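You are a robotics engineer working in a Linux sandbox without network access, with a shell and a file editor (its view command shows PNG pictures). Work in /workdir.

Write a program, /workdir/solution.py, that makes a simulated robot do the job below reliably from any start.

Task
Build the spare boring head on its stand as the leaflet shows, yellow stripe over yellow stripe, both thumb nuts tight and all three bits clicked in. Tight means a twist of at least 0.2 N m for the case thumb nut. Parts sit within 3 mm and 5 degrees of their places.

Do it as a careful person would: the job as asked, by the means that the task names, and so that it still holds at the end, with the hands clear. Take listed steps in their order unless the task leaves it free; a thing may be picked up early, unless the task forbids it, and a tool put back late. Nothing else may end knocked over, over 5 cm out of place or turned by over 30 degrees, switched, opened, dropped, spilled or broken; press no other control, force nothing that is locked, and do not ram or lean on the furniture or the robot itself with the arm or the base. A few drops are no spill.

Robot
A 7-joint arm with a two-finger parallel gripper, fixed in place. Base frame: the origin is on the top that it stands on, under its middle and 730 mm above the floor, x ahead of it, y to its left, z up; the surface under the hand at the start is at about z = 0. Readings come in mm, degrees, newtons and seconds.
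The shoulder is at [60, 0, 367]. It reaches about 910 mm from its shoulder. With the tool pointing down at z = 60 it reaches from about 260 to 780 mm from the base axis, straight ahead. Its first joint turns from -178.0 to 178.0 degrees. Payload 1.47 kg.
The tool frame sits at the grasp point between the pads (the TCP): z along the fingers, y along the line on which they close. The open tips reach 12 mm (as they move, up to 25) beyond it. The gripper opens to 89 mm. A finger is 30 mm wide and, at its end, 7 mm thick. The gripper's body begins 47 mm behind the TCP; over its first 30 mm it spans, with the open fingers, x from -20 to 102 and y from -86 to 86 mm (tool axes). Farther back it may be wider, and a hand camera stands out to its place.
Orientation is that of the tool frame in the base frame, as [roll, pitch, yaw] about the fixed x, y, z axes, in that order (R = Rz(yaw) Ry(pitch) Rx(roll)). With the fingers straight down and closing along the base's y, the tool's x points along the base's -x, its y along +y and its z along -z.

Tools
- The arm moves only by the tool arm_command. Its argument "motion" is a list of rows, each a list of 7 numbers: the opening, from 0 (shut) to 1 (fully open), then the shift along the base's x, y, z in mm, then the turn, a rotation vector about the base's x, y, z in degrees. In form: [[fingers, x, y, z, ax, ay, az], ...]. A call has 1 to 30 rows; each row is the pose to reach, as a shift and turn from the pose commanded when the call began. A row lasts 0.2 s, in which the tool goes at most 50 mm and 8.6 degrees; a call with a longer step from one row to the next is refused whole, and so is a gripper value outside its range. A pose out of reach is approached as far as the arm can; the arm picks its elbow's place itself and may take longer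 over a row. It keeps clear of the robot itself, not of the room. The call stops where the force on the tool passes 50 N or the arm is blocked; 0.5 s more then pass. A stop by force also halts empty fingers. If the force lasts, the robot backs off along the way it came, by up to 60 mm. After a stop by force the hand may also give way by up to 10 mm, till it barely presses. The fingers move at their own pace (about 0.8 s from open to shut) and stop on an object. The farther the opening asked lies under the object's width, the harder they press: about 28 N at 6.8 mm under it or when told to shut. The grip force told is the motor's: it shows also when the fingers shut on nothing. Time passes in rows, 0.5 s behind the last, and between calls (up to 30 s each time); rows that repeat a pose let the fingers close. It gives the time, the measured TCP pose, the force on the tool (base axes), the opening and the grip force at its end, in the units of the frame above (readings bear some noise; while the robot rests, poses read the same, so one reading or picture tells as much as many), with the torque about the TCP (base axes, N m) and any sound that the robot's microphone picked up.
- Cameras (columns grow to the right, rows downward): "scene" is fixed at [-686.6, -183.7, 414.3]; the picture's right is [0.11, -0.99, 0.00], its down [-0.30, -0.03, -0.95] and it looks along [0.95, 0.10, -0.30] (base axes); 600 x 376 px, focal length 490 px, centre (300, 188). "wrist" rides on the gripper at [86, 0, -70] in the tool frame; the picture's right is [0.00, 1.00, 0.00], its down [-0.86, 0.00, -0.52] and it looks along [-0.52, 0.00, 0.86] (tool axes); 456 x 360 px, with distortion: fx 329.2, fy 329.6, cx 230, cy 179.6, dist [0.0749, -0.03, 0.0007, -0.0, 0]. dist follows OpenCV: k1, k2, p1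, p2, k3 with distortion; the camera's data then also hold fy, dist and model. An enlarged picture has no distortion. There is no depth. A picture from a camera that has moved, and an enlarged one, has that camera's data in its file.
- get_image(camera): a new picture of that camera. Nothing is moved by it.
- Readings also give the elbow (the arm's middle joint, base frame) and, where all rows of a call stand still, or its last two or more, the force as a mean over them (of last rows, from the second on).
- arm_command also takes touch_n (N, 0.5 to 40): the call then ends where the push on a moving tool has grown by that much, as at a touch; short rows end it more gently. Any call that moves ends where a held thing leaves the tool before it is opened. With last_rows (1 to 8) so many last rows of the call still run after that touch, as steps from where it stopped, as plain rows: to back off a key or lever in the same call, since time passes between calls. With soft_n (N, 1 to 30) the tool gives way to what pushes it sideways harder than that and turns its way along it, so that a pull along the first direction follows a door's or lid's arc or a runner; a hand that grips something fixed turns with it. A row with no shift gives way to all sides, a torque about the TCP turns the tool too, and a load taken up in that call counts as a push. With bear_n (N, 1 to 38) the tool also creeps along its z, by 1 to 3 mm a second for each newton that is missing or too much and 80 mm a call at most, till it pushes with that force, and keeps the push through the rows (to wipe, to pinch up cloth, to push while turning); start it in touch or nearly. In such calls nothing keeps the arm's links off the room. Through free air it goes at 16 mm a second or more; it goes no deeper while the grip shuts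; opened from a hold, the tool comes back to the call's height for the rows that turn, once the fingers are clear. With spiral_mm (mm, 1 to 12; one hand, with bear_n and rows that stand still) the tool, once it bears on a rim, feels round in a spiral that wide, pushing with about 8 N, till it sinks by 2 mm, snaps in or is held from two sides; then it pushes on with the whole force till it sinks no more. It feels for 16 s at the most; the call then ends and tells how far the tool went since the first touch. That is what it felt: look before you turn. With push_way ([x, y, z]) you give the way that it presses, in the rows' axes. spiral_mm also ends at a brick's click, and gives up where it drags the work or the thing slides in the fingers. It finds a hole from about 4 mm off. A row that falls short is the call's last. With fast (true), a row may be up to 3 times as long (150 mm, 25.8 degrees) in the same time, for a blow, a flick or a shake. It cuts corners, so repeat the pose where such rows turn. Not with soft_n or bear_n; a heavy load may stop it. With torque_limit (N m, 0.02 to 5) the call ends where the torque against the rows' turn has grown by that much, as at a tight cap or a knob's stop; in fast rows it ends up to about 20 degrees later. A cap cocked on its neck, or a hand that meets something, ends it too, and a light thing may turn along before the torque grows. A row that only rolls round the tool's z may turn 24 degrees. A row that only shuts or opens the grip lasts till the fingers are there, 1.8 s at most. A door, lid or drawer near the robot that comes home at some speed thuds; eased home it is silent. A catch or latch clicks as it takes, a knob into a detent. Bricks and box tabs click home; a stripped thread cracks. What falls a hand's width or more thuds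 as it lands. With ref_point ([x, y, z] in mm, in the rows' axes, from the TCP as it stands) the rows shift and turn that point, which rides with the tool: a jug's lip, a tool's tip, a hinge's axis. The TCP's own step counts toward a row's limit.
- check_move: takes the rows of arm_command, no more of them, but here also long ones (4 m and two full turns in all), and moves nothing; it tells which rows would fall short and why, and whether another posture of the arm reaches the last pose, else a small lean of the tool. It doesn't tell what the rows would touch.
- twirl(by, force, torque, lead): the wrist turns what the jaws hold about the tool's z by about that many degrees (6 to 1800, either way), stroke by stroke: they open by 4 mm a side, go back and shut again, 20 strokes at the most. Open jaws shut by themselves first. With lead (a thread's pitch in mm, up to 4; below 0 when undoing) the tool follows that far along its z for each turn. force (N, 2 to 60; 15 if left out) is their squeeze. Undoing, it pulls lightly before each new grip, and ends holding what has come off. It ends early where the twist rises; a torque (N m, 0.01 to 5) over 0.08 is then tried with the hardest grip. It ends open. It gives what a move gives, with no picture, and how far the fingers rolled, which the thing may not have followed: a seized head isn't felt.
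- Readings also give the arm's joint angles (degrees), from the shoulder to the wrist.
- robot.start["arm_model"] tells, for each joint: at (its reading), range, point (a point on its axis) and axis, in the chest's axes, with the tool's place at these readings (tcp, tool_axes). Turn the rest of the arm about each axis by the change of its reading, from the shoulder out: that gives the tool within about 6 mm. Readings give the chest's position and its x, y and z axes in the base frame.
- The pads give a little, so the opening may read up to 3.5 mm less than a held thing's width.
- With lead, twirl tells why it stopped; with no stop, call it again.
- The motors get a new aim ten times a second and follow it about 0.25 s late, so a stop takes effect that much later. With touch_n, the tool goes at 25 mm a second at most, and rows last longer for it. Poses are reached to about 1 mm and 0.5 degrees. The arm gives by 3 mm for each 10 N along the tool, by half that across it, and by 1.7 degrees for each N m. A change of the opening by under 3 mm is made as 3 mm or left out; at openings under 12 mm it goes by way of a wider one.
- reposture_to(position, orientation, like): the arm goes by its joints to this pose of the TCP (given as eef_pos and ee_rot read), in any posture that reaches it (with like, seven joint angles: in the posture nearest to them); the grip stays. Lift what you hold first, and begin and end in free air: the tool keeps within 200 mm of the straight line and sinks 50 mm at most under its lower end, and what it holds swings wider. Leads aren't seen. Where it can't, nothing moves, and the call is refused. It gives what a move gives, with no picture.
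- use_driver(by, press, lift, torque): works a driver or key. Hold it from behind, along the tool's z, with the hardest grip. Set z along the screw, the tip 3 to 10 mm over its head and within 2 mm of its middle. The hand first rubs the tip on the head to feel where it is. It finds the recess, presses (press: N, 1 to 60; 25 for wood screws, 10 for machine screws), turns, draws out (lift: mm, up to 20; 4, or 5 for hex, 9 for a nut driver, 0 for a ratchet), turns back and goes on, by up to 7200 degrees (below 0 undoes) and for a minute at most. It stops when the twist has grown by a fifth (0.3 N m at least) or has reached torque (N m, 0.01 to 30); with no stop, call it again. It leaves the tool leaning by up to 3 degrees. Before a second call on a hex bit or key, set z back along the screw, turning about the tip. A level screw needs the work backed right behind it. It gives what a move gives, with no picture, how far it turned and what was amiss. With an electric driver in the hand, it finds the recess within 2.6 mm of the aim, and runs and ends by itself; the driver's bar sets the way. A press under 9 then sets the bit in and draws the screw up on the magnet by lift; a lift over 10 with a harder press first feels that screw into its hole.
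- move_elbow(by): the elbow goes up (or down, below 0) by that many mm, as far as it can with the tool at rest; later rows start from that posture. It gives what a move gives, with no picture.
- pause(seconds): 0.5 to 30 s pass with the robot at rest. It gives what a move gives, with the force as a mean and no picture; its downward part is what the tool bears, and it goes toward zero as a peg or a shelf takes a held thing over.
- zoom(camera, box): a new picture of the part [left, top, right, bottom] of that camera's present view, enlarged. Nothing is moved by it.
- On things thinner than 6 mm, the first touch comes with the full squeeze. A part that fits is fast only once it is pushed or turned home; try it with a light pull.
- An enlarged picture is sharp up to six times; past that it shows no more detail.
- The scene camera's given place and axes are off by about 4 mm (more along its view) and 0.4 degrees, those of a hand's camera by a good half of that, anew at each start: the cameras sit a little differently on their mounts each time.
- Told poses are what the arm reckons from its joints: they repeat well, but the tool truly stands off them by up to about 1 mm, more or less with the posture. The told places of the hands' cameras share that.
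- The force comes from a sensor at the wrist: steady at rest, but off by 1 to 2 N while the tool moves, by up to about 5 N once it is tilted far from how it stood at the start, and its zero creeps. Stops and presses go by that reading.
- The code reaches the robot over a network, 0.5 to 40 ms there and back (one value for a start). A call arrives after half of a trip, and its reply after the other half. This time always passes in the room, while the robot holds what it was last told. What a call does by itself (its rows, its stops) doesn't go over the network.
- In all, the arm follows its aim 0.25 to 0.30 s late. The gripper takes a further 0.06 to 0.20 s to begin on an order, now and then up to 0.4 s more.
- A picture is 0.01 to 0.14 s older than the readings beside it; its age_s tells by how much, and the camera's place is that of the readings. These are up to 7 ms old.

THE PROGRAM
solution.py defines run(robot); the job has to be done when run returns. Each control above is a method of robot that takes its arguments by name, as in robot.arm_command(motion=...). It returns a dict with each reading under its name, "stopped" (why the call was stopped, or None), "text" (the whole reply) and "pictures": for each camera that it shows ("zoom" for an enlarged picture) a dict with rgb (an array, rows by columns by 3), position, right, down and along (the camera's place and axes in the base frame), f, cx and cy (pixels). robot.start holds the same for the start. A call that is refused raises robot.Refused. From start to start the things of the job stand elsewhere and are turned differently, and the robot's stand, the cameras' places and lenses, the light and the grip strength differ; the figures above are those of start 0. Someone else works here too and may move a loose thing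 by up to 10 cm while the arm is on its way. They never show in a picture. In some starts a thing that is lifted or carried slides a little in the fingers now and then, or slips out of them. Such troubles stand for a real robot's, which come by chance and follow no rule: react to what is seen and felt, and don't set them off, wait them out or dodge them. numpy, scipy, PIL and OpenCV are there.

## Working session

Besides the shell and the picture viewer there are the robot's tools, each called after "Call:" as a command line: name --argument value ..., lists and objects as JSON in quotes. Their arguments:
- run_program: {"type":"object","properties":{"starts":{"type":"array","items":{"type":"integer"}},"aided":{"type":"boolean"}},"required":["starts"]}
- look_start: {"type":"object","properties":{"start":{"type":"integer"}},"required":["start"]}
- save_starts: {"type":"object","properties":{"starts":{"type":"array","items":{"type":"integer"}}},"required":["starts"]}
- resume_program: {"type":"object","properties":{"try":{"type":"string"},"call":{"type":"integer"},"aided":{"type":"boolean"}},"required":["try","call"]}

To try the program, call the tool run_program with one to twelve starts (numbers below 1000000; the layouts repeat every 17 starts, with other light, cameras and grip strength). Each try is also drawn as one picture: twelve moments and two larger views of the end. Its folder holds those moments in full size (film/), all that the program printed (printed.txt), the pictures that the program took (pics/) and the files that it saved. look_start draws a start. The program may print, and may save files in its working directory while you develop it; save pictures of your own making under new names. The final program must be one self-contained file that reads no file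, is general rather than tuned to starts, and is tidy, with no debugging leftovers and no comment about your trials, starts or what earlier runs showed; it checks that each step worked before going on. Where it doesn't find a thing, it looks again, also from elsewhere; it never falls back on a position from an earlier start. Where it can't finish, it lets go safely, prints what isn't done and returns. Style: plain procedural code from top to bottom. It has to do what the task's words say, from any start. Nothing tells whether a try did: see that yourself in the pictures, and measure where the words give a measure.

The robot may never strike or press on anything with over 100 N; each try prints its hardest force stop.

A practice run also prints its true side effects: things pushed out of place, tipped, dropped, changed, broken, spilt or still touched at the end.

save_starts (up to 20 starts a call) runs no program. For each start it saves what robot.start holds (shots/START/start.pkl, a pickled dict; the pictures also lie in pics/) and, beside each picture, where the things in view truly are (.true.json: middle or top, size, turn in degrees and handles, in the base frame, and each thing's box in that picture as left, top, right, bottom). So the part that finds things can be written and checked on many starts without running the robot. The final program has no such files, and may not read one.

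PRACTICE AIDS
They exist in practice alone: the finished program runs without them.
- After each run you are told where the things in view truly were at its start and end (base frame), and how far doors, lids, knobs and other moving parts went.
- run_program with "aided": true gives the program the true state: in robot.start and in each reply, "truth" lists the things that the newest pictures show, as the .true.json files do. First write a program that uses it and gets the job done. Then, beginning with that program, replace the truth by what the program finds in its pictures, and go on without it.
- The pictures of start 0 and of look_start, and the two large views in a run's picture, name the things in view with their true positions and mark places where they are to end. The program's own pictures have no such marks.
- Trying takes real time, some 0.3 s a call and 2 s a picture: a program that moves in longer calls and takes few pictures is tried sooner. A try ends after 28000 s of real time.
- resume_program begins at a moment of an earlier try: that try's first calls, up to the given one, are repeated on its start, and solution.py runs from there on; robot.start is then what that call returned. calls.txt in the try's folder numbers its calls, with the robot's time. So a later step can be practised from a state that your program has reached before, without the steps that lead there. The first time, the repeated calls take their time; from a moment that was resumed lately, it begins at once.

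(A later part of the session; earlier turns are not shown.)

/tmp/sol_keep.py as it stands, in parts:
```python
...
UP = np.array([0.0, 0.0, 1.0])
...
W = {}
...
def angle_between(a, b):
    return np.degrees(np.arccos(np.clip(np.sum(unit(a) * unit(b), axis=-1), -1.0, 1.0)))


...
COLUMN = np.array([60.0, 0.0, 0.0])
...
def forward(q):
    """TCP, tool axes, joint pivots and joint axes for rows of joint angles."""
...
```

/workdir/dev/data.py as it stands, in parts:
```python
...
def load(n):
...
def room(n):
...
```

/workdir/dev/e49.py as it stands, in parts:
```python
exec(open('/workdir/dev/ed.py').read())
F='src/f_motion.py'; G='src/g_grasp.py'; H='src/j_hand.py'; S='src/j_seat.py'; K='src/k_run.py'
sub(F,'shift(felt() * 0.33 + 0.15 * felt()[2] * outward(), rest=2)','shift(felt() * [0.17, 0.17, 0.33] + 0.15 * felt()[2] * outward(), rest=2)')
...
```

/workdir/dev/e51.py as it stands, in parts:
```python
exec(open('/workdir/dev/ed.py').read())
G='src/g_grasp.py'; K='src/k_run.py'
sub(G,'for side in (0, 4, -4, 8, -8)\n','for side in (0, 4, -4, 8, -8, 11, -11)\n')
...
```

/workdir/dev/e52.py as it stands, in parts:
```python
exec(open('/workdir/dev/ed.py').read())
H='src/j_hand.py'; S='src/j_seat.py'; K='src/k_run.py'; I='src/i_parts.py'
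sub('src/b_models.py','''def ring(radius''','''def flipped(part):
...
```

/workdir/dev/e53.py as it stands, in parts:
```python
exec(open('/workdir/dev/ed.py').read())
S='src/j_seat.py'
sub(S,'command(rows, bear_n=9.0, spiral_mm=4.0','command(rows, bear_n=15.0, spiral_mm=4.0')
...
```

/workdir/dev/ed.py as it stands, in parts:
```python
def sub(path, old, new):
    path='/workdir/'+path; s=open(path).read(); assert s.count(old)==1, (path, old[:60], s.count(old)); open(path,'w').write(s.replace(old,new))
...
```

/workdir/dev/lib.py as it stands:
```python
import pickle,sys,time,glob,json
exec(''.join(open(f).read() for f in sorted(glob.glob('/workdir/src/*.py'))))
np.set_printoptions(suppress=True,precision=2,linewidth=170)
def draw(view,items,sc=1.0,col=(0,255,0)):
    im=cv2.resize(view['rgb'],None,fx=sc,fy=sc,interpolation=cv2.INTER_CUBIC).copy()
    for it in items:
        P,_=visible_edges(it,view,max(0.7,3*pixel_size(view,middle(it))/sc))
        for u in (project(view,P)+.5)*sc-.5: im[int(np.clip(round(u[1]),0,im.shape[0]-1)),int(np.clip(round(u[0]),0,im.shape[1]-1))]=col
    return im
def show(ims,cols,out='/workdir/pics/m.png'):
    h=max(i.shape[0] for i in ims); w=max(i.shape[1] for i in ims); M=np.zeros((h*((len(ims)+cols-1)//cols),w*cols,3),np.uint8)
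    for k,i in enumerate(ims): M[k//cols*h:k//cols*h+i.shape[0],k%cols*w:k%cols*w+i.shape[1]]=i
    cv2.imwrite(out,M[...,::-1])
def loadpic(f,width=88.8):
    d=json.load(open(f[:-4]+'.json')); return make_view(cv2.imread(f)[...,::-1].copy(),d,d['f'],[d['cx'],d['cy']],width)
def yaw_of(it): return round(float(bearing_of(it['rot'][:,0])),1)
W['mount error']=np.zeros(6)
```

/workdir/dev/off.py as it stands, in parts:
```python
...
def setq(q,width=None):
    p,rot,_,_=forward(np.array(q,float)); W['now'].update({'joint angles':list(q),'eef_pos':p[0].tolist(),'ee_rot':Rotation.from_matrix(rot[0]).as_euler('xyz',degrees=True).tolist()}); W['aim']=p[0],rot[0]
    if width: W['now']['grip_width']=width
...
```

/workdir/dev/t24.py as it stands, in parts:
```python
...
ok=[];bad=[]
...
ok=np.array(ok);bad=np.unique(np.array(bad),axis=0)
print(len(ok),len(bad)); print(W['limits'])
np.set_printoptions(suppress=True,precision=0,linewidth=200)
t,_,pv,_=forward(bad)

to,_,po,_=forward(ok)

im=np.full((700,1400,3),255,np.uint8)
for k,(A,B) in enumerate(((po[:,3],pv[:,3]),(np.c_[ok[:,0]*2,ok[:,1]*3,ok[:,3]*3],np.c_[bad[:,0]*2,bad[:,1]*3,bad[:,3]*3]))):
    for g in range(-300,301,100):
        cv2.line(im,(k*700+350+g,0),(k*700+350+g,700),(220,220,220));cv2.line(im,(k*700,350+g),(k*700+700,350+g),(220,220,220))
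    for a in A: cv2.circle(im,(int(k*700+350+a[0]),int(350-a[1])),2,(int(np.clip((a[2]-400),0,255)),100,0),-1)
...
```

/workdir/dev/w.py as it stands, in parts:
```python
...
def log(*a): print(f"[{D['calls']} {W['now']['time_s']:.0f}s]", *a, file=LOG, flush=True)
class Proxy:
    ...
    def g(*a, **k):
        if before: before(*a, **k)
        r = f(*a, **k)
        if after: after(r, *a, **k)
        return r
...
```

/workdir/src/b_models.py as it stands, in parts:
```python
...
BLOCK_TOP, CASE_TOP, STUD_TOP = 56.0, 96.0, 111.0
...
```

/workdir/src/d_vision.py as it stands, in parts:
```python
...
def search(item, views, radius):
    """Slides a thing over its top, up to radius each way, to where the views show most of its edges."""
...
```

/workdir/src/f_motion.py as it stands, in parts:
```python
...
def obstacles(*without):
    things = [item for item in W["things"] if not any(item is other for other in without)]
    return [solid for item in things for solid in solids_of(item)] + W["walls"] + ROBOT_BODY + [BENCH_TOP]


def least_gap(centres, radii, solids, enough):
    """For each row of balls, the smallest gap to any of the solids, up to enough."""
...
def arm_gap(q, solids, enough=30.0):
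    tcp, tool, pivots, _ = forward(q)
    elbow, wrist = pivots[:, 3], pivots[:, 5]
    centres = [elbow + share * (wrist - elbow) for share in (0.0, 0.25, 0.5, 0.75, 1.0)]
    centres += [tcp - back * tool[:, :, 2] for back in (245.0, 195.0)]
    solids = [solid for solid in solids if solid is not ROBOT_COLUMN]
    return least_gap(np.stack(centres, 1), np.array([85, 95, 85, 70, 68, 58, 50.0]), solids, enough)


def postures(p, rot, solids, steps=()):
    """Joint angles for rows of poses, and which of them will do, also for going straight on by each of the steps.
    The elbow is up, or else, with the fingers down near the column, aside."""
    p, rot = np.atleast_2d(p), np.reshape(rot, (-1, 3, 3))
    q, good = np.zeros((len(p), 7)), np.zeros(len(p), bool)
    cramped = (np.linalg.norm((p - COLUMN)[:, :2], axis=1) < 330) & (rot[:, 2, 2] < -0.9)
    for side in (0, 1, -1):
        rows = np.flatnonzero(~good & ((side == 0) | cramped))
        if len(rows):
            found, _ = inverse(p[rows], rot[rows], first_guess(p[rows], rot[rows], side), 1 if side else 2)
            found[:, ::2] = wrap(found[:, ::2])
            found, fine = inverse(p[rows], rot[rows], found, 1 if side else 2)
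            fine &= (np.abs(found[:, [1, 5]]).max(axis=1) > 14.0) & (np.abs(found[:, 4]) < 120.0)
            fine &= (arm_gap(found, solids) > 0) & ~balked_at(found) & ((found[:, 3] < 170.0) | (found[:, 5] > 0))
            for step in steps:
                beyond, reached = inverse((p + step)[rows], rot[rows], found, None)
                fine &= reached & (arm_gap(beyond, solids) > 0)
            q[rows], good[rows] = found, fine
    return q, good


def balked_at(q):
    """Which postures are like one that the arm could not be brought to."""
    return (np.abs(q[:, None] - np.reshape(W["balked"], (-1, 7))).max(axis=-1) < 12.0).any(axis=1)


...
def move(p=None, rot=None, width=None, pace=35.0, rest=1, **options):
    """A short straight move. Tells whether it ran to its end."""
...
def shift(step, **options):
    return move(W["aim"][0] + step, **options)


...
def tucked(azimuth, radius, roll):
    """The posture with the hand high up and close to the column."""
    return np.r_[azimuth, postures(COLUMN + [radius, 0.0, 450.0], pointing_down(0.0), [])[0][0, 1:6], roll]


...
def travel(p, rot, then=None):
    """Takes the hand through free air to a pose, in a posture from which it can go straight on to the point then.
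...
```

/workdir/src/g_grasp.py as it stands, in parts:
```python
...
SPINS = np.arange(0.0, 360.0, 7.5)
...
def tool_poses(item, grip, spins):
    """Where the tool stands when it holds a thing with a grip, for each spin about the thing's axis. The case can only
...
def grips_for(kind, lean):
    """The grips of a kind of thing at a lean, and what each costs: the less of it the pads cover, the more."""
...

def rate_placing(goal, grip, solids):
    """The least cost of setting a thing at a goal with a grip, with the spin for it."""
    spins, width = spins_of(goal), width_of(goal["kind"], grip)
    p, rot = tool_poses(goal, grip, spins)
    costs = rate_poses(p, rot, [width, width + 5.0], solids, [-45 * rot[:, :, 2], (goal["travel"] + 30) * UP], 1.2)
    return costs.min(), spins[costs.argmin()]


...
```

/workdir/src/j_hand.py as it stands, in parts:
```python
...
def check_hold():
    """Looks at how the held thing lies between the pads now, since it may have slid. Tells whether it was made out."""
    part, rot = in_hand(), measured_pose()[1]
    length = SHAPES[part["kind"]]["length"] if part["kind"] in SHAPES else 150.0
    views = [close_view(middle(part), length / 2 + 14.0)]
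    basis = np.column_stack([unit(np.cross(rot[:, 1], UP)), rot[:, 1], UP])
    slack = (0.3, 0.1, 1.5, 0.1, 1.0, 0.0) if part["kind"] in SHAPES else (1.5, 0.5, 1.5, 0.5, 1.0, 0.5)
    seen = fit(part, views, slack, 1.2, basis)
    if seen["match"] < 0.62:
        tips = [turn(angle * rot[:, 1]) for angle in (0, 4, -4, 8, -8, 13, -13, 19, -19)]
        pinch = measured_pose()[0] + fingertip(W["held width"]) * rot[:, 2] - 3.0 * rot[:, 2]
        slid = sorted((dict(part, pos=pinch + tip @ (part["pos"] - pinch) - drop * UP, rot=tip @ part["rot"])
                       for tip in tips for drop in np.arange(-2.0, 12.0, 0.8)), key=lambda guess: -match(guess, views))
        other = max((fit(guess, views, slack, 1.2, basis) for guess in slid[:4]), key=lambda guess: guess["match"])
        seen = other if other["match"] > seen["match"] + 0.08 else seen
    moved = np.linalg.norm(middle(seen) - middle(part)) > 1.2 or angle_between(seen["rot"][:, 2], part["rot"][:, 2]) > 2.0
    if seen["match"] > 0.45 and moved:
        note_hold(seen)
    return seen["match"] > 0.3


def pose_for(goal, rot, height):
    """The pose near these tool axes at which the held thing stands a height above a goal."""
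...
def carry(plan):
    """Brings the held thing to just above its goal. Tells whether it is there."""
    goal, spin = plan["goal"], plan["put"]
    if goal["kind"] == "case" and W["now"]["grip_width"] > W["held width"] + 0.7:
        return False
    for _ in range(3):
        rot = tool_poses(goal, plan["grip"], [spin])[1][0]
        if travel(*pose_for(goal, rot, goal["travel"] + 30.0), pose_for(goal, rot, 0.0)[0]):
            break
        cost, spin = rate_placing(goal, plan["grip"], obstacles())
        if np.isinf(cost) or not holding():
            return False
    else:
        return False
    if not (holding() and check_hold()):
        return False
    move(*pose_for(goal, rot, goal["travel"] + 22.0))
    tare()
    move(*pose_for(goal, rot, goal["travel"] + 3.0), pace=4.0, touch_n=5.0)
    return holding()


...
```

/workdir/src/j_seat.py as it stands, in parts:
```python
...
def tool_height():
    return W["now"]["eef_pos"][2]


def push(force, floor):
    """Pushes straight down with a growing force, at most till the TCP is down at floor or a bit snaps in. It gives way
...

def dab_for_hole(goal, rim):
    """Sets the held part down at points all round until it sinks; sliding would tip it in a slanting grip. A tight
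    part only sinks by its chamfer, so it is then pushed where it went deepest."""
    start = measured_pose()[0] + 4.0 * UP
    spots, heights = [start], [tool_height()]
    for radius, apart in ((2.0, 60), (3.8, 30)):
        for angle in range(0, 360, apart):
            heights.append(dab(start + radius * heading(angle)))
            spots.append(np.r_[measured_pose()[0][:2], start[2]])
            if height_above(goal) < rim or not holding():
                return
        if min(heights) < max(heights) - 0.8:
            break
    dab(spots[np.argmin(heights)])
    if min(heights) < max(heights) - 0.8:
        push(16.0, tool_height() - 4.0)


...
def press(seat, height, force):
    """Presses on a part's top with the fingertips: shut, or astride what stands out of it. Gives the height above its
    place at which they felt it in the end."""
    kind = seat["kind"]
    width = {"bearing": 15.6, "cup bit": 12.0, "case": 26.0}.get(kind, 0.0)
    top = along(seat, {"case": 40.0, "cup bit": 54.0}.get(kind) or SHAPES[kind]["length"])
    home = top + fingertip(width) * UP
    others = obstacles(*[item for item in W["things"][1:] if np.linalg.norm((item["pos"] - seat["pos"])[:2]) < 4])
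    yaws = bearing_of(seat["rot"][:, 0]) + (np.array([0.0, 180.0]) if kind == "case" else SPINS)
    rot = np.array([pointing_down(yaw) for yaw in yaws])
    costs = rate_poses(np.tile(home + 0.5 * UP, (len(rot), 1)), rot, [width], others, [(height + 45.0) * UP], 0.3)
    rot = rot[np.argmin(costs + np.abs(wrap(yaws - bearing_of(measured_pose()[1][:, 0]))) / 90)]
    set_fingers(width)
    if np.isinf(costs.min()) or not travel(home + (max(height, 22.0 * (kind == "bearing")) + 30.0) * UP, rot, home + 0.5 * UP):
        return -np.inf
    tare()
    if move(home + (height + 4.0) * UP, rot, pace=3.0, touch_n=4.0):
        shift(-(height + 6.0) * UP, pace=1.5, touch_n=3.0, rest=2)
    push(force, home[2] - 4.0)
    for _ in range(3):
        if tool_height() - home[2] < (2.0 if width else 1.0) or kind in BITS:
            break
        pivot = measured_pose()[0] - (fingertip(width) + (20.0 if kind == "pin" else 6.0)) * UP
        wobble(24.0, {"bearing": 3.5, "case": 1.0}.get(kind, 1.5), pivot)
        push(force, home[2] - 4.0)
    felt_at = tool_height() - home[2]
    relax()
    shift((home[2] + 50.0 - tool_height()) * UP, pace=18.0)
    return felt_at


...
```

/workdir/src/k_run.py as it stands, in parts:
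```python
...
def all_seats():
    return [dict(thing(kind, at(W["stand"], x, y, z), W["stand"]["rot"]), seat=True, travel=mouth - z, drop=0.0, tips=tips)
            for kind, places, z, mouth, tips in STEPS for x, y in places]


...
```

```bash
cd /workdir && cp -r src bak/src_051 && cat > dev/e54.py <<'E'
exec(open('/workdir/dev/ed.py').read())
sub('src/f_motion.py','''    return least_gap(np.stack(centres, 1), np.array([85, 95, 85, 70, 68, 58, 50.0]), solids, enough)
''','''    gaps = least_gap(np.stack(centres, 1), np.array([85, 95, 85, 70, 68, 58, 50.0]), solids, enough)
    towards_mast = (q[:, 0] < -68.0) & (q[:, 1] < -31.0)
    return np.where(towards_mast, -30.0, gaps)
''')
sub('src/f_motion.py','axis=1) < 330) & (rot','axis=1) < 370) & (rot')
sub('src/f_motion.py','''    """Which postures are like one that the arm could not be brought to."""
    return (np.abs(q[:, None] - np.reshape(W["balked"], (-1, 7))).max(axis=-1) < 12.0).any(axis=1)
''','''    """Which postures are like one that the arm could not be brought to, or like three but for the hand's roll."""
    alike = np.abs(q[:, None] - np.reshape(W["balked"], (-1, 7))) < 12.0
    return alike.all(axis=-1).any(axis=1) | (alike[..., :6].all(axis=-1).sum(axis=1) > 2)
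''')
sub('src/j_hand.py','''        seen = other if other["match"] > seen["match"] + 0.08 else seen
''','''        doubt = 0.08 + 0.0035 * angle_between(other["rot"][:, 2], part["rot"][:, 2])
        seen = other if other["match"] > seen["match"] + doubt else seen
''')
sub('src/j_hand.py','''travel(*pose_for(goal, rot, goal["travel"] + 30.0), ''','''travel(*pose_for(goal, rot, hover_over(goal)), ''')
sub('src/j_hand.py','''    move(*pose_for(goal, rot, goal["travel"] + 22.0))
''','''    move(*pose_for(goal, rot, hover_over(goal) - 8.0))
''')
sub('src/g_grasp.py','''def rate_placing(goal''','''def hover_over(goal):
    """How far above its goal a part is first brought; over the stand, it is then higher than the studs."""
    return max(goal["travel"] + 30.0, ("seat" in goal) * (STUD_TOP + 3.0 - goal["pos"][2]))


def rate_placing(goal''')
sub('src/g_grasp.py','''(goal["travel"] + 30) * UP], 1.2)''','''hover_over(goal) * UP], 1.2)''')
sub('src/j_seat.py','''    others = obstacles(*[''','''    hover = max(height + 30.0, STUD_TOP + 18.0 - top[2])
    others = obstacles(*[''')
sub('src/j_seat.py','''[width], others, [(height + 45.0) * UP], 0.3)''','''[width], others, [hover * UP], 0.3)''')
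sub('src/j_seat.py','''travel(home + (max(height, 22.0 * (kind == "bearing")) + 30.0) * UP, rot''','''travel(home + hover * UP, rot''')
sub('src/j_seat.py','''    shift((home[2] + 50.0 - tool_height()) * UP, pace=18.0)''','''    shift((home[2] + max(hover, 50.0) - tool_height()) * UP, pace=18.0)''')
sub('src/j_seat.py','''def dab_for_hole(goal, rim):''','''def dab_for_hole(goal, rim, force):''')
sub('src/j_seat.py','''        push(16.0, tool_height() - 4.0)''','''        push(force, tool_height() - 4.0)''')
sub('src/j_seat.py','''dab_for_hole(goal, rim)
''','''dab_for_hole(goal, rim, 17.0 + 4.0 * idle)
''')
E
python3 dev/e54.py; grep -n "arm_gap(" src/*.py; cat dev/t13.py; cat src/h_survey.py
```

```text
src/f_motion.py:56:def arm_gap(q, solids, enough=30.0):
src/f_motion.py:80:            fine &= (arm_gap(found, solids) > 0) & ~balked_at(found) & ((found[:, 3] < 170.0) | (found[:, 5] > 0))
src/f_motion.py:83:                fine &= reached & (arm_gap(beyond, solids) > 0)
src/f_motion.py:98:    return np.minimum(tool_gap(tcp, tool, balls, solids), arm_gap(q, solids))
src/g_grasp.py:102:        room = np.minimum(room, arm_gap(q, solids, 15.0))
src/h_survey.py:7:    radius = 240 if arm_gap(tucked(azimuth, 240, 0)[None], ROBOT_BODY)[0] > 10 else 290
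"""kinematic dry run: python3 dev/t13.py DROPS layouts..."""
exec(open('/workdir/dev/data.py').read())
src=open('/workdir/dev/off.py').read(); exec(src[src.index('def setq'):src.index('def pics_of')])
OUT=[]
def swing(q,pose=None,splits=2): setq(q); return True
def goto(p,rot):
    q,ok=inverse(p,rot,joints(),None); setq(q[0]); return ok[0]
def set_fingers(w): W['now']['grip_width']=w
def do(plan):
    item,grip=plan['item'],plan['grip']; p,rot=(x[0] for x in tool_poses(item,grip,[plan['take']])); set_fingers(plan['opening'])
    if not travel(p-HOVER*rot[:,2],rot,p): item['troubles']=item.get('troubles',0)+1; OUT.append('!take%s%s'%(p.round().astype(int).tolist(),np.round(W['balked'][-1:]).astype(int).tolist())); return False
    goto(p,rot); forget(item); W['held width']=width_of(item['kind'],grip); set_fingers(W['held width']-.7); note_hold(item); goto(p+50*UP,rot)
    if 'goal' not in plan:
        OUT.append('ends'); spot=free_spots(None)[0]; W['held']=None; W['things'].append(resting(item['kind'],90,bearing_of(item['rot'][:,2])+bearing_of(spot-COLUMN)-bearing_of(middle(item)-COLUMN),spot)); goto(p+120*UP,rot); return False
    goal,spin=plan['goal'],plan['put']
    for _ in range(3):
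        rot=tool_poses(goal,grip,[spin])[1][0]
        if travel(*pose_for(goal,rot,goal['travel']+30.),pose_for(goal,rot,0.)[0]): break
        OUT.append('!carry'); cost,spin=rate_placing(goal,grip,obstacles())
        if np.isinf(cost): W['held']=None; W['things'].append(item); return False
    p,rot=pose_for(goal,rot,0.); W['held']=None; goto(p,rot); goto(p-45*rot[:,2],rot); g=goal
    if grip[0]!=0 and item['kind']!='cup bit' or 'seat' not in g or plan['cost']>16:
        OUT.append(f"{item['kind'][:4]}{angle_between(item['rot'][:,2],UP):.0f}>{'S' if 'seat' in g else 'B%.0f'%angle_between(g['rot'][:,2],UP)}:{grip[0]:.0f}c{plan['cost']:.0f}")
    if 'seat' in g: return True
    ax=g['rot'][:,2]; W['things'].append(resting(g['kind'],angle_between(ax,UP),bearing_of(ax),middle(g)*[1,1,0]) if g['kind'] in SHAPES else thing(g['kind'],g['pos'],g['rot']))
def can_press(seat):
    kind=seat['kind']; width={"bearing":15.6,"cup bit":12.0,"case":26.0}.get(kind,0.0); height=22. if kind=='bearing' else 4.
    home=along(seat,{"case":40.0,"cup bit":54.0}.get(kind) or SHAPES[kind]["length"])+fingertip(width)*UP
    others=obstacles(*[item for item in W["things"][1:] if np.linalg.norm((item["pos"]-seat["pos"])[:2])<4])
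    yaws=bearing_of(seat["rot"][:,0])+(np.array([0.0,180.0]) if kind=="case" else SPINS); rot=np.array([pointing_down(y) for y in yaws])
    costs=rate_poses(np.tile(home+0.5*UP,(len(rot),1)),rot,[width],others,[(height+45.0)*UP],0.3); set_fingers(width)
    return np.isfinite(costs.min()) and travel(home+(height+30)*UP,rot[costs.argmin()],home+.5*UP)
drops=int(sys.argv[1])
for n in map(int,sys.argv[2:]):
    rng=np.random.default_rng(n+100*drops)
    sv,truth=room(n); W['now']=dict(W['now']); W['things']=pickle.load(open(f'/tmp/things{n}.pkl','rb')); W['stand']=W['things'][0]; setq(tucked(0,330,0),88)
    for it in W['things']:
        if it['kind']=='bearing' and it['rot'][2,2]<0: it.update(resting('bearing',0,0,middle(it)*[1,1,0]+[0,0,it['pos'][2]-12]))
        if n==10 and it['kind']=='bush' and .5<it['rot'][2,2]<.99: it.update(resting('bush',0,0,[476,-317,10]))
        if n==12 and it['kind']=='pin' and it['pos'][0]>450: it.update(resting('pin',64,-85,[211,510,0]))
    OUT.clear(); t0=time.time()
    for seat in all_seats():
        kind=seat['kind']
        if kind=='nut': allow_for_turning(seat); OUT.append(f"span{seat['span']:.0f}") if seat['span']<168 else 0
        if drops and kind!='case':
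            old=loose(kind)[0]; forget(old)
            for k in range(99):
                spot=(middle(old)+rng.random()*(seat['pos']-middle(old))+rng.normal(0,60,3))*[1,1,0]; tops=tops_under(spot,14.)
                it=dict(resting(kind,rng.choice([t for t in SHAPES[kind]['rests'] if t>0]),rng.uniform(0,360),spot+[0,0,tops[0][0]]),sunk=False,troubles=-1)
                if len(tops)==1 and on_bench(spot[None],20)[0] and has_room(it) and min(gap_to(s,middle(it)) for s in obstacles()[:-1])>SHAPES[kind]['outside'][:,1].max(): break
            rest=loose(kind); forget(*rest); W['things'].append(it); hidden=[dict(r,seat=True) for r in rest]; W['things']+=hidden
            OUT.append(f"| {kind[:4]}@{spot[0]:.0f},{spot[1]:.0f},{tops[0][0]:.0f}")
        for k in range(8):
            pl=next_plan(seat)
            if not pl: OUT.append('NONE '+kind); forget(*loose(kind)[:1]); break
            if do(pl): break
        else: OUT.append('LOOP '+kind); forget(*loose(kind)[:1])
        if drops and kind!='case':
            for h in hidden: del h['seat']
        W['things'].append(seat)
        if not drops and kind!='nut' and not can_press(seat): OUT.append('NOPRESS '+kind)
    print(n,round(time.time()-t0),'s',' '.join(OUT),flush=True)


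# ---------------------------------------------------------------- looking over the bench

def look_round(azimuth):
    """Turns the hand once round, high up and close to the column, and gives what it saw."""
    radius = 240 if arm_gap(tucked(azimuth, 240, 0)[None], ROBOT_BODY)[0] > 10 else 290
    rolls = np.linspace(-168, 168, 9) * (1 if joints()[6] < 0 else -1)
    return [wide_view() for roll in rolls if swing(tucked(azimuth, radius, roll))]


def bench_cells(centre=COLUMN, radius=880.0):
    """Points all over the bench, within a radius of a centre, where a part could lie."""
    cells = level_grid(radius, 22.0) + [centre[0], centre[1], 14.0]
    cells = cells[on_bench(cells, 5.0) & (np.linalg.norm((cells - centre)[:, :2], axis=1) < radius)]
    for item in W["things"]:
        if item["kind"] in SLABS:
            for solid in solids_of(item)[:3]:
                cells[gap_to(solid, cells) < 0, 2] = solid["centre"][2] + solid["half"][2] + 10
    return cells


def viewpoints(cells, wanted):
    """Poses of the tool from which each cell is seen a wanted number of times, from different sides."""
    grid = [(a, r, roll, tilt) for a in range(-165, 166, 15) for r in (250, 340, 430, 520, 610)
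            for roll in (0, 60, -60, 115, -115, 160, -160) for tilt in (0, 22)]
    p = np.array([COLUMN + r * heading(a) + 325 * UP for a, r, _, _ in grid])
    rot = np.array([pointing_down(a + roll, tilt) for a, _, roll, tilt in grid])
    near = np.linalg.norm(p[:, None, :2] - cells[::5, :2], axis=-1).min(axis=1) < 330
    p, rot = p[near], rot[near]
    q, good = inverse(p, rot, first_guess(p, rot, 0))
    solids = obstacles()
    good[good] = body_gap(q[good], solids, W["full width"]) > 25
    p, rot = p[good], rot[good]
    rays = cells - (p + rot @ LENS_PLACE)[:, None]
    local = rays @ rot @ LENS_AXES.T
    x, y = (local[..., k] / np.maximum(local[..., 2], 1.0) for k in (0, 1))
    seen = (np.abs(x) < 0.61) & (np.abs(y) < 0.47) & ((y < 0.12) | (np.abs(x) < 0.33))
    blocking = [solid for solid in solids if solid["half"].max() > 9 and solid is not BENCH_TOP]
    for k in range(len(p)):
        seen[k, seen[k]] = ~hidden_by(blocking, cells[seen[k]], p[k] + rot[k] @ LENS_PLACE)
    worth = seen * np.clip((720 - np.linalg.norm(rays, axis=-1)) / 220, 0, 1)
    rays, need, chosen = unit(rays), np.full(len(cells), float(wanted)), []
    while len(chosen) < 16:
        gains = np.minimum(worth, need) @ need
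        best = gains.argmax()
        if gains[best] < 5:
            break
        chosen.append(best)
        need = np.maximum(need - worth[best], 0)
        worth[seen[best] & (np.sum(rays * rays[best], axis=-1) > np.cos(np.radians(14)))] = 0
    chosen.sort(key=lambda k: bearing_of(p[k] - COLUMN), reverse=bool(joints()[0] > 0))
    return [(p[k], rot[k]) for k in chosen]


def survey(cells, wanted=2.5):
    set_fingers(W["full width"])
    return [wide_view() for p, rot in viewpoints(cells, wanted) if travel(p, rot)]


def close_looks(spot, radius):
    """Two enlarged views of a spot, from close by and from different sides."""
    rot = np.array([pointing_down(yaw, tilt) for tilt in (0, 22, -15) for yaw in range(0, 360, 15)] * 2)
    distance, rays = np.repeat([230.0, 330.0], len(rot) // 2), rot @ LENS_AXES[2]
    eyes = spot - distance[:, None] * rays
    p = eyes - rot @ LENS_PLACE
    q, good = postures(p, rot, obstacles())
    good[good] = body_gap(q[good], obstacles(), W["full width"]) > 20
    others = [solid for solid in obstacles()[:-1] if 4 < gap_to(solid, spot) < 250]
    around = spot + level_grid(10.0, 10.0)
    costs = np.array([6 * hidden_by(others, around, eye).mean() if fine else np.inf for eye, fine in zip(eyes, good)])
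    costs += distance / 70 + np.abs(q[:, 4]) / 60
    views = []
    set_fingers(W["full width"])
    for _ in range(5):
        best = np.argmin(costs + np.abs(q - joints()).max(axis=1) / 150)
        if len(views) == 2 or np.isinf(costs[best]):
            break
        if travel(p[best], rot[best]):
            views.append(close_view(spot, radius))
            costs += np.maximum(45 - angle_between(rays, rays[best]), 0) / 7
        costs[best] = np.inf
    return views
```

```bash
cd /workdir && ls /tmp/things*.pkl | wc -l && sed -i "s/travel(\*pose_for(goal,rot,goal\['travel'\]+30.)/travel(*pose_for(goal,rot,hover_over(goal))/; s/\[(height+45.0)\*UP\],0.3); set_fingers(width)/[(hover:=max(height+30,STUD_TOP+18-home[2]+fingertip(width)))*UP],0.3); set_fingers(width)/; s/travel(home+(height+30)\*UP/travel(home+hover*UP/" dev/t13.py && (export OMP_NUM_THREADS=1; timeout 500 python3 dev/t13.py 0 1 3 0 4 5 7 9 14 15 > /tmp/a.txt 2>&1 & timeout 500 python3 dev/t13.py 0 2 6 8 10 11 12 13 16 > /tmp/b.txt 2>&1; wait); cat /tmp/a.txt /tmp/b.txt
```

```text
17
1 61 s pin0>S:-10c12 bush0>B0:10c8 side0>S:-20c9 bear0>B0:-10c9 cup 77>S:-30c17
3 91 s bush180>B180:180c22 bush180>B90:-115c21 bush90>B0:-40c15 driv0>S:10c7 side0>S:-25c9 case0>S:-20c8 nut0>B0:30c10 dril0>S:-15c11
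0 80 s pin0>S:-10c13 nut0>B0:0c5 pin91>B90:-90c14 pin90>S:-40c22 side97>B98:-95c17 side98>S:-50c17
4 33 s driv0>S:-20c8 bear0>B0:-10c9 nut0>B0:0c7
5 51 s pin0>S:-15c14 bush0>B0:-20c9 driv0>B0:0c4 bush89>B0:65c16
7 36 s 
9 47 s bush90>B90:-105c15 bush90>B0:-40c15 side24>S:-10c9 bear0>B0:-10c12
14 26 s 
15 21 s 
2 82 s bush0>B0:35c11 bear0>B0:-10c9 bear0>B0:-15c10 nut0>B0:10c7 nut0>B0:30c10 dril0>S:-15c11 dril0>S:-15c12 cup 73>S:-10c21
6 64 s pin0>S:-10c11 bush180>B90:-130c31 bush90>B0:-40c15 bush0>B0:0c3 bush0>B0:0c3 bush0>B0:0c3 bush0>B0:0c3 bush0>B0:0c3 bush0>B0:0c3 LOOP bush NOPRESS bush bear0>B0:-10c9 nut0>B0:0c4 dril0>S:-20c12 dril0>S:-15c11
8 74 s bush0>B0:25c14 bear0>B0:-15c9
10 19 s driv0>S:15c7
11 19 s bush180>B90:-115c21 bush90>B0:-40c15 cup 73>S:-65c19
```

```bash
cd /workdir && cat > dev/t28.py <<'E'
exec(open('/workdir/dev/data.py').read())
src=open('/workdir/dev/off.py').read(); exec(src[src.index('def setq'):src.index('def pics_of')])
for n in map(int,sys.argv[1:]):
    sv,truth=room(n); W['now']=dict(W['now']); W['things']=pickle.load(open(f'/tmp/things{n}.pkl','rb')); W['stand']=W['things'][0]; setq(tucked(0,330,0),88)
    print(n,W['stand']['pos'],len(W['walls']))
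    for seat in all_seats()[:5]:
        p,rot=tool_poses(seat,grips_for(seat['kind'],0)[0][0],SPINS)
        S=obstacles(); q,g=postures(p,rot,S); q2,g2=postures(p,rot,S,[hover_over(seat)*UP]); q3,g3=postures(p,rot,S,[39*UP])
        print('  ',seat['kind'],np.linalg.norm((p[0]-COLUMN)[:2]).round(),p[0,2].round(),g.sum(),g2.sum(),g3.sum(),q[0].round(),rate_placing(seat,grips_for(seat['kind'],0)[0][0],S))
E
python3 dev/t28.py 6 1 10; git -C . status 2>/dev/null | head -1
```

```text
6 [ 383.04 -112.69    0.  ] 2
   pin 383.0 86.0 46 46 46 [-24.  16.   0. 147.  -0.  18.  21.] (np.float64(3.7784046452696454), np.float64(30.0))
   pin 304.0 86.0 0 0 0 [-96. -70.  99. 154.  89.  68. -24.] (np.float64(inf), np.float64(0.0))
   bush 341.0 83.0 0 0 0 [-110.  -70.  101.  147.   88.   67.  -30.] (np.float64(inf), np.float64(0.0))
   bush 365.0 83.0 46 46 46 [-20.  14.   0. 150.  -0.  16.  25.] (np.float64(2.9488197792094497), np.float64(15.0))
   bush 322.0 83.0 0 0 0 [-104.  -70.  100.  151.   89.   67.  -27.] (np.float64(inf), np.float64(0.0))
1 [400.27 -58.3    0.  ] 2
   pin 397.0 86.0 46 46 46 [-10.  17.   0. 144.  -0.  19. -10.] (np.float64(3.8567479389740162), np.float64(30.0))
   pin 294.0 86.0 46 45 45 [ 72. -70. -99. 156. -90.  68.  47.] (np.float64(4.794593245742955), np.float64(30.0))
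   bush 346.0 83.0 48 48 48 [-10.  12.   0. 154.  -0.  14. -10.] (np.float64(2.9312650584974027), np.float64(352.5))
   bush 368.0 83.0 48 48 48 [ -9.  14.   0. 150.  -0.  16.  -9.] (np.float64(2.927297544431282), np.float64(352.5))
   bush 321.0 83.0 46 45 45 [  77.  -70. -100.  151.  -89.   67.   46.] (np.float64(3.9681851389417666), np.float64(22.5))
10 [ 400.23 -256.83    0.  ] 2
   pin 474.0 86.0 46 46 46 [-35.  26.  -0. 127.  -0.  26. -35.] (np.float64(3.917581592952283), np.float64(30.0))
   pin 380.0 86.0 46 46 46 [-40.  15.  -0. 147.  -0.  17. -40.] (np.float64(3.9315645279920344), np.float64(30.0))
   bush 428.0 83.0 45 45 45 [-37.  21.  -0. 137.  -0.  21. -37.] (np.float64(2.9249379450615645), np.float64(322.5))
   bush 444.0 83.0 46 46 46 [-35.  23.  -0. 134.  -0.  23. -35.] (np.float64(2.9553572039928984), np.float64(337.5))
   bush 405.0 83.0 46 46 46 [-39.  19.  -0. 142.  -0.  19. -39.] (np.float64(2.9838172610225175), np.float64(345.0))
```

```bash
cd /workdir && cat > dev/t29.py <<'E'
import re,glob,numpy as np
rows=[]
for f in sorted(glob.glob('/workdir/runs/*/log.txt')):
    L=[l for l in open(f) if re.search(r'rep +\[|REFUSED',l)]
    for i,l in enumerate(L):
        m=re.search(r'rep .* q \[(.*?)\]',l)
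        if not m: continue
        q=np.array(m.group(1).split(),float)
        if q[0]<-62 and q[1]<-30:
            pm=None
            for k in range(i-1,-1,-1):
                pm=re.search(r'rep .* q \[(.*?)\]',L[k])
                if pm: break
            rows.append((f.split('/')[3],q.astype(int).tolist(),'nextREF' if i+1<len(L) and 'REFUSED' in L[i+1] else '', 'from',pm and list(map(int,pm.group(1).split()))))
seen=set()
for r in sorted(rows,key=lambda r:r[1]):
    key=(r[0].split('start')[1],tuple(np.round(np.array(r[1][:4])/6)),r[2])
    if key in seen: continue
    seen.add(key); print(*r)
E
python3 dev/t29.py | cut -c1-140 | head -90
```

```text
051_start205 [-150, -68, 42, 152, 39, 89, 159]  from [-104, -25, -1, 142, -1, 64, 61]
050_start207 [-148, -47, -2, 155, -1, 71, 116]  from [-146, -25, -4, 141, -2, 64, 61]
043_start6 [-146, -64, 40, 152, 36, 86, -153]  from [-75, -32, 2, 120, -16, 106, 129]
047_start220 [-146, -46, -3, 155, -2, 72, 2]  from [-92, -46, 1, 155, 1, 71, -1]
050_start207 [-142, -32, -5, 150, 22, 56, -82]  from [-148, -46, -2, 155, -1, 72, 116]
040_start3 [-142, -32, -4, 150, 22, 56, -83]  from [-96, -7, -8, 125, -1, 62, 1]
038_start1 [-140, -66, 32, 158, 49, 94, -114]  from [-104, -25, -1, 142, -1, 64, 61]
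050_start205 [-140, -66, 32, 158, 49, 94, -114]  from [-103, -25, -2, 141, -1, 64, 61]
050_start205 [-140, -65, 32, 158, 49, 94, -114] nextREF from [-70, -22, 0, 134, 13, 67, -44]
050_start205 [-135, -54, 18, 131, 37, 107, -101]  from [-140, -66, 32, 158, 49, 94, -114]
040_start4 [-135, -43, 0, 161, 0, 40, 0]  from [-144, -7, -6, 125, -1, 62, 0]
050_start218 [-134, -36, 28, 146, 28, 68, 76]  from [-112, -68, 62, 166, 60, 77, 88]
051_start219 [-133, -32, 28, 143, 27, 66, 76]  from [-124, -60, 62, 162, 58, 73, 89]
038_start1 [-132, -47, -2, 134, -1, 92, 62]  from [-17, -6, 8, 154, 2, 31, 134]
050_start205 [-132, -47, -2, 134, -1, 92, 62]  from [-75, -26, 2, 144, 0, 62, 97]
051_start207 [-129, -59, 59, 167, 58, 70, 79] nextREF from [-128, -61, 54, 163, 54, 75, 80]
051_start207 [-128, -61, 54, 163, 54, 75, 80] nextREF from [-114, -57, 29, 150, 31, 86, -2]
042_start5 [-126, -73, 49, 161, 46, 86, 91]  from [-125, -28, -2, 123, -1, 85, 92]
051_start219 [-126, -73, 49, 161, 46, 86, 92]  from [-43, -28, -2, 123, -1, 85, -165]
051_start219 [-124, -60, 62, 162, 58, 73, 89] nextREF from [-122, -53, 52, 154, 49, 73, 90]
041_start5 [-124, -59, 53, 158, 50, 76, 89] nextREF from [-124, -49, 34, 146, 33, 79, 89]
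041_start5 [-124, -49, 34, 146, 33, 79, 89] nextREF from [-125, -29, -3, 124, -1, 85, 87]
042_start5 [-123, -40, 34, 139, 33, 77, 88] nextREF from [-126, -11, -2, 109, 0, 82, 87]
051_start219 [-123, -40, 34, 139, 33, 77, 89] nextREF from [-126, -11, -1, 109, 0, 83, 87]
042_start5 [-122, -53, 51, 154, 49, 73, 90] nextREF from [-123, -40, 34, 139, 33, 77, 88]
051_start219 [-122, -53, 52, 154, 49, 73, 90] nextREF from [-123, -40, 34, 139, 33, 77, 89]
042_start0 [-120, -41, 23, 151, 23, 68, 77]  from [-82, -58, 51, 160, 49, 75, 91]
051_start207 [-118, -48, 56, 169, 56, 58, -13] nextREF from [-97, -34, 36, 160, 38, 52, -9]
041_start5 [-118, -46, -2, 155, -2, 71, 1]  from [-121, 10, 1, 106, 0, 65, 0]
051_start205 [-117, -46, -2, 134, -1, 92, 62]  from [-72, -26, 0, 148, 0, 59, 26]
050_start205 [-115, -32, -3, 157, -5, 69, -10]  from [-119, -14, -1, 153, -5, 56, -12]
051_start207 [-114, -57, 29, 150, 31, 86, -2] nextREF from [-118, -48, 56, 169, 56, 58, -13]
050_start218 [-112, -68, 62, 166, 60, 77, 88] nextREF from [-110, -60, 52, 160, 51, 77, 89]
050_start218 [-112, -52, 36, 148, 36, 82, 87] nextREF from [-109, -29, -2, 124, -1, 85, 89]
051_start207 [-112, -50, 57, 160, 56, 68, -47] nextREF from [-85, -39, 37, 143, 38, 74, -54]
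050_start205 [-111, -53, 13, 160, 21, 66, -54] nextREF from [-140, -65, 32, 158, 49, 94, -114]
050_start205 [-111, -49, 0, 168, -6, 75, -19]  from [-52, -16, -1, 147, -7, 63, -19]
050_start218 [-110, -74, 45, 164, 43, 86, 93]  from [-109, -11, -3, 108, -1, 83, 92]
050_start218 [-110, -60, 52, 160, 51, 77, 89] nextREF from [-112, -52, 36, 148, 36, 82, 87]
051_start205 [-104, -42, 61, 168, 58, 50, -14] nextREF from [-92, -38, 54, 166, 51, 49, -23]
038_start1 [-103, -40, -2, 143, -1, 76, 61]  from [-13, 5, 5, 140, -1, 35, -84]
050_start205 [-103, -40, -1, 143, -1, 76, 61]  from [-17, 13, -1, 123, 8, 58, 22]
040_start4 [-103, -39, -2, 163, -2, 66, 1]  from [-101, -4, -4, 169, -1, 25, 1]
043_start6 [-100, -65, 92, 152, 80, 67, -10]  from [9, 28, 1, 119, -1, 33, 4]
051_start205 [-100, -45, 1, 171, 1, 44, -1]  from [-100, 19, 1, 156, 5, -6, -4]
050_start205 [-100, -44, 0, 170, 0, 44, 0]  from [-100, 19, 1, 157, 4, -6, -4]
050_start205 [-99, -48, 5, 160, 9, 53, -26] nextREF from [-111, -53, 13, 160, 21, 66, -54]
051_start205 [-99, -44, -1, 170, -1, 43, 1]  from [-102, -29, 1, 124, 1, 85, -1]
051_start205 [-97, -40, -2, 151, 10, 67, -12] nextREF from [-105, -25, 0, 142, 0, 64, 60]
051_start207 [-97, -34, 36, 160, 38, 52, -9] nextREF from [-57, -1, -3, 143, 0, 38, 0]
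039_start1 [-96, -40, -3, 152, 10, 66, -12] nextREF from [-104, -25, -1, 142, 0, 64, 60]
040_start4 [-95, -75, 44, 164, 42, 86, 94]  from [-96, -28, -2, 124, -1, 85, 92]
050_start205 [-95, -34, -2, 151, -2, 52, 31] nextREF from [-104, -25, -1, 142, -1, 64, 61]
038_start1 [-95, -34, -2, 152, -2, 52, 31] nextREF from [-104, -26, -1, 142, -1, 63, 61]
051_start205 [-94, -38, 55, 161, 57, 62, -13] nextREF from [-75, -28, 41, 157, 44, 58, -8]
043_start6 [-93, -64, 90, 154, 78, 68, -50]  from [-41, 40, -1, 97, 0, 43, 3]
040_start4 [-93, -50, 33, 148, 32, 79, 91] nextREF from [-95, -29, -1, 124, -1, 85, 89]
043_start6 [-93, -46, 1, 134, 1, 92, -52] nextREF from [-17, -2, -3, 150, 0, 32, 10]
040_start4 [-92, -59, 50, 161, 48, 75, 91] nextREF from [-93, -50, 33, 148, 32, 79, 91]
051_start205 [-92, -47, -4, 157, 14, 68, -48] nextREF from [-97, -40, -2, 151, 10, 67, -12]
039_start1 [-92, -47, -4, 157, 15, 67, -47] nextREF from [-96, -40, -3, 152, 10, 66, -12]
045_start10 [-92, -46, 1, 155, 1, 71, -1]  from [-92, -7, 2, 125, 0, 62, 160]
045_start13 [-92, -46, 1, 155, 1, 71, -1]  from [-87, -29, -2, 124, -1, 85, 1]
047_start220 [-92, -46, 1, 155, 1, 71, -1]  from [-30, 10, 0, 106, 0, 65, 60]
051_start205 [-92, -46, 2, 155, 1, 71, -1]  from [-101, -25, -3, 141, -2, 64, 1]
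038_start1 [-92, -39, -2, 156, -2, 46, 16] nextREF from [-95, -34, -2, 152, -2, 52, 31]
051_start205 [-92, -38, 54, 166, 51, 49, -23] nextREF from [-78, -32, 46, 162, 43, 47, -21]
043_start6 [-91, -61, 1, 153, 0, 88, -116] nextREF from [-75, -33, 0, 147, -17, 81, 135]
050_start205 [-91, -39, -3, 156, -2, 46, 17] nextREF from [-95, -34, -2, 151, -2, 52, 31]
040_start4 [-90, -46, 0, 155, 0, 71, 160]  from [-117, 10, -3, 105, 1, 65, -1]
050_start211 [-90, -43, 0, 161, 0, 40, 0]  from [-81, -34, -1, 152, 0, 52, -29]
038_start1 [-90, -39, -2, 163, -1, 66, 0]  from [-9, 5, -2, 142, 2, 53, 3]
043_start9 [-88, -52, 37, 147, 36, 81, 87] nextREF from [-84, -29, -1, 124, -1, 85, 88]
043_start6 [-87, -53, 44, 156, 43, 76, -48] nextREF from [-93, -46, 1, 134, 1, 92, -52]
051_start205 [-87, -32, -5, 171, -4, 51, 2]  from [-90, -6, -1, 171, -1, 25, 0]
041_start0 [-86, -63, 54, 159, 52, 79, 87] nextREF from [-83, -49, 34, 148, 33, 79, 90]
041_start9 [-86, -51, 36, 147, 35, 81, 88] nextREF from [-85, -29, -1, 124, 0, 85, 88]
043_start9 [-85, -59, 53, 159, 50, 76, 89] nextREF from [-88, -52, 37, 147, 36, 81, 87]
051_start207 [-85, -39, 37, 143, 38, 74, -54] nextREF from [-32, -12, -2, 109, 0, 82, -69]
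042_start9 [-84, -74, 46, 162, 44, 86, 93]  from [-85, -28, -1, 123, -1, 85, 91]
041_start0 [-84, -74, 46, 163, 44, 86, 93]  from [-85, -28, -1, 124, -1, 85, 92]
041_start9 [-84, -60, 52, 160, 50, 76, 89] nextREF from [-86, -51, 36, 147, 35, 81, 88]
043_start6 [-84, -53, 53, 162, 52, 70, -50] nextREF from [-87, -53, 44, 156, 43, 76, -48]
038_start1 [-84, -32, -9, 171, -6, 51, 4]  from [-88, -6, -4, 171, -1, 25, 0]
043_start6 [-83, -52, 60, 167, 59, 65, -45] nextREF from [-84, -53, 53, 162, 52, 70, -50]
042_start0 [-83, -49, 34, 147, 32, 79, 90] nextREF from [-84, -28, -1, 123, -1, 85, 88]
041_start0 [-83, -49, 34, 148, 33, 79, 90] nextREF from [-84, -28, -1, 123, -1, 85, 88]
042_start0 [-82, -58, 51, 160, 49, 75, 91] nextREF from [-83, -49, 34, 147, 32, 79, 90]
042_start9 [-82, -50, 33, 148, 33, 79, 90] nextREF from [-84, -29, -2, 124, 0, 85, 88]
050_start211 [-81, -34, -1, 152, 0, 52, -29]  from [-72, -25, -3, 142, -1, 64, -59]
```

```bash
cd /workdir && python3 - <<'E'
s=open('dev/t24.py').read()
s=s[:s.index('np.set_printoptions')]+'''
np.set_printoptions(suppress=True,precision=0,linewidth=200)
B=np.array([[-88,-43,-3,160,-2,40,2],[-80,-46,0,155,0,71,0],[-75,-46,0,155,0,71,0],[-75,-40,-2,165,-2,50,74.],[-87,-52,-4,160,15,67,-47]])
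for sft in (-120,-90,-60,-30,0,30,60,90,120):
    def d(q):
        _,_,pv,ax=forward(q); c=pv[:,3]+sft*ax[:,3]; return np.linalg.norm(c[:,:2]-[-95,165],axis=1)
    print(sft,np.sort(d(ok))[[0,1,2,5,10,20]],d(B))
L=ok[(ok[:,2]>70)&(ok[:,1]<-40)]; print(np.unique(np.round(L[:,:6]/4)*4,axis=0))
'''
exec(s)
E
```

```text
6208 38
[[-175.  175.]
 [-116.  118.]
 [-175.  175.]
 [  -3.  181.]
 [-175.  175.]
 [ -95.  178.]
 [-175.  175.]]
-120 [35. 36. 38. 40. 44. 58.] [27. 16. 28. 50. 38.]
-90 [65. 66. 66. 67. 71. 79.] [57. 37. 30. 51. 60.]
-60 [78. 86. 86. 91. 93. 96.] [87. 66. 53. 67. 87.]
-30 [97. 97. 97. 98. 98. 99.] [117.  95.  81.  91. 116.]
0 [92. 94. 94. 97. 97. 97.] [147. 125. 110. 117. 145.]
30 [85. 89. 89. 94. 95. 95.] [177. 155. 139. 145. 174.]
60 [67. 68. 71. 72. 76. 79.] [207. 185. 169. 173. 204.]
90 [40. 41. 42. 43. 49. 52.] [237. 215. 199. 202. 233.]
120 [12. 14. 14. 17. 19. 22.] [267. 244. 228. 232. 263.]
[[-100.  -64.   92.  152.   80.   68.]
 [ -92.  -64.   88.  152.   80.   68.]]
```

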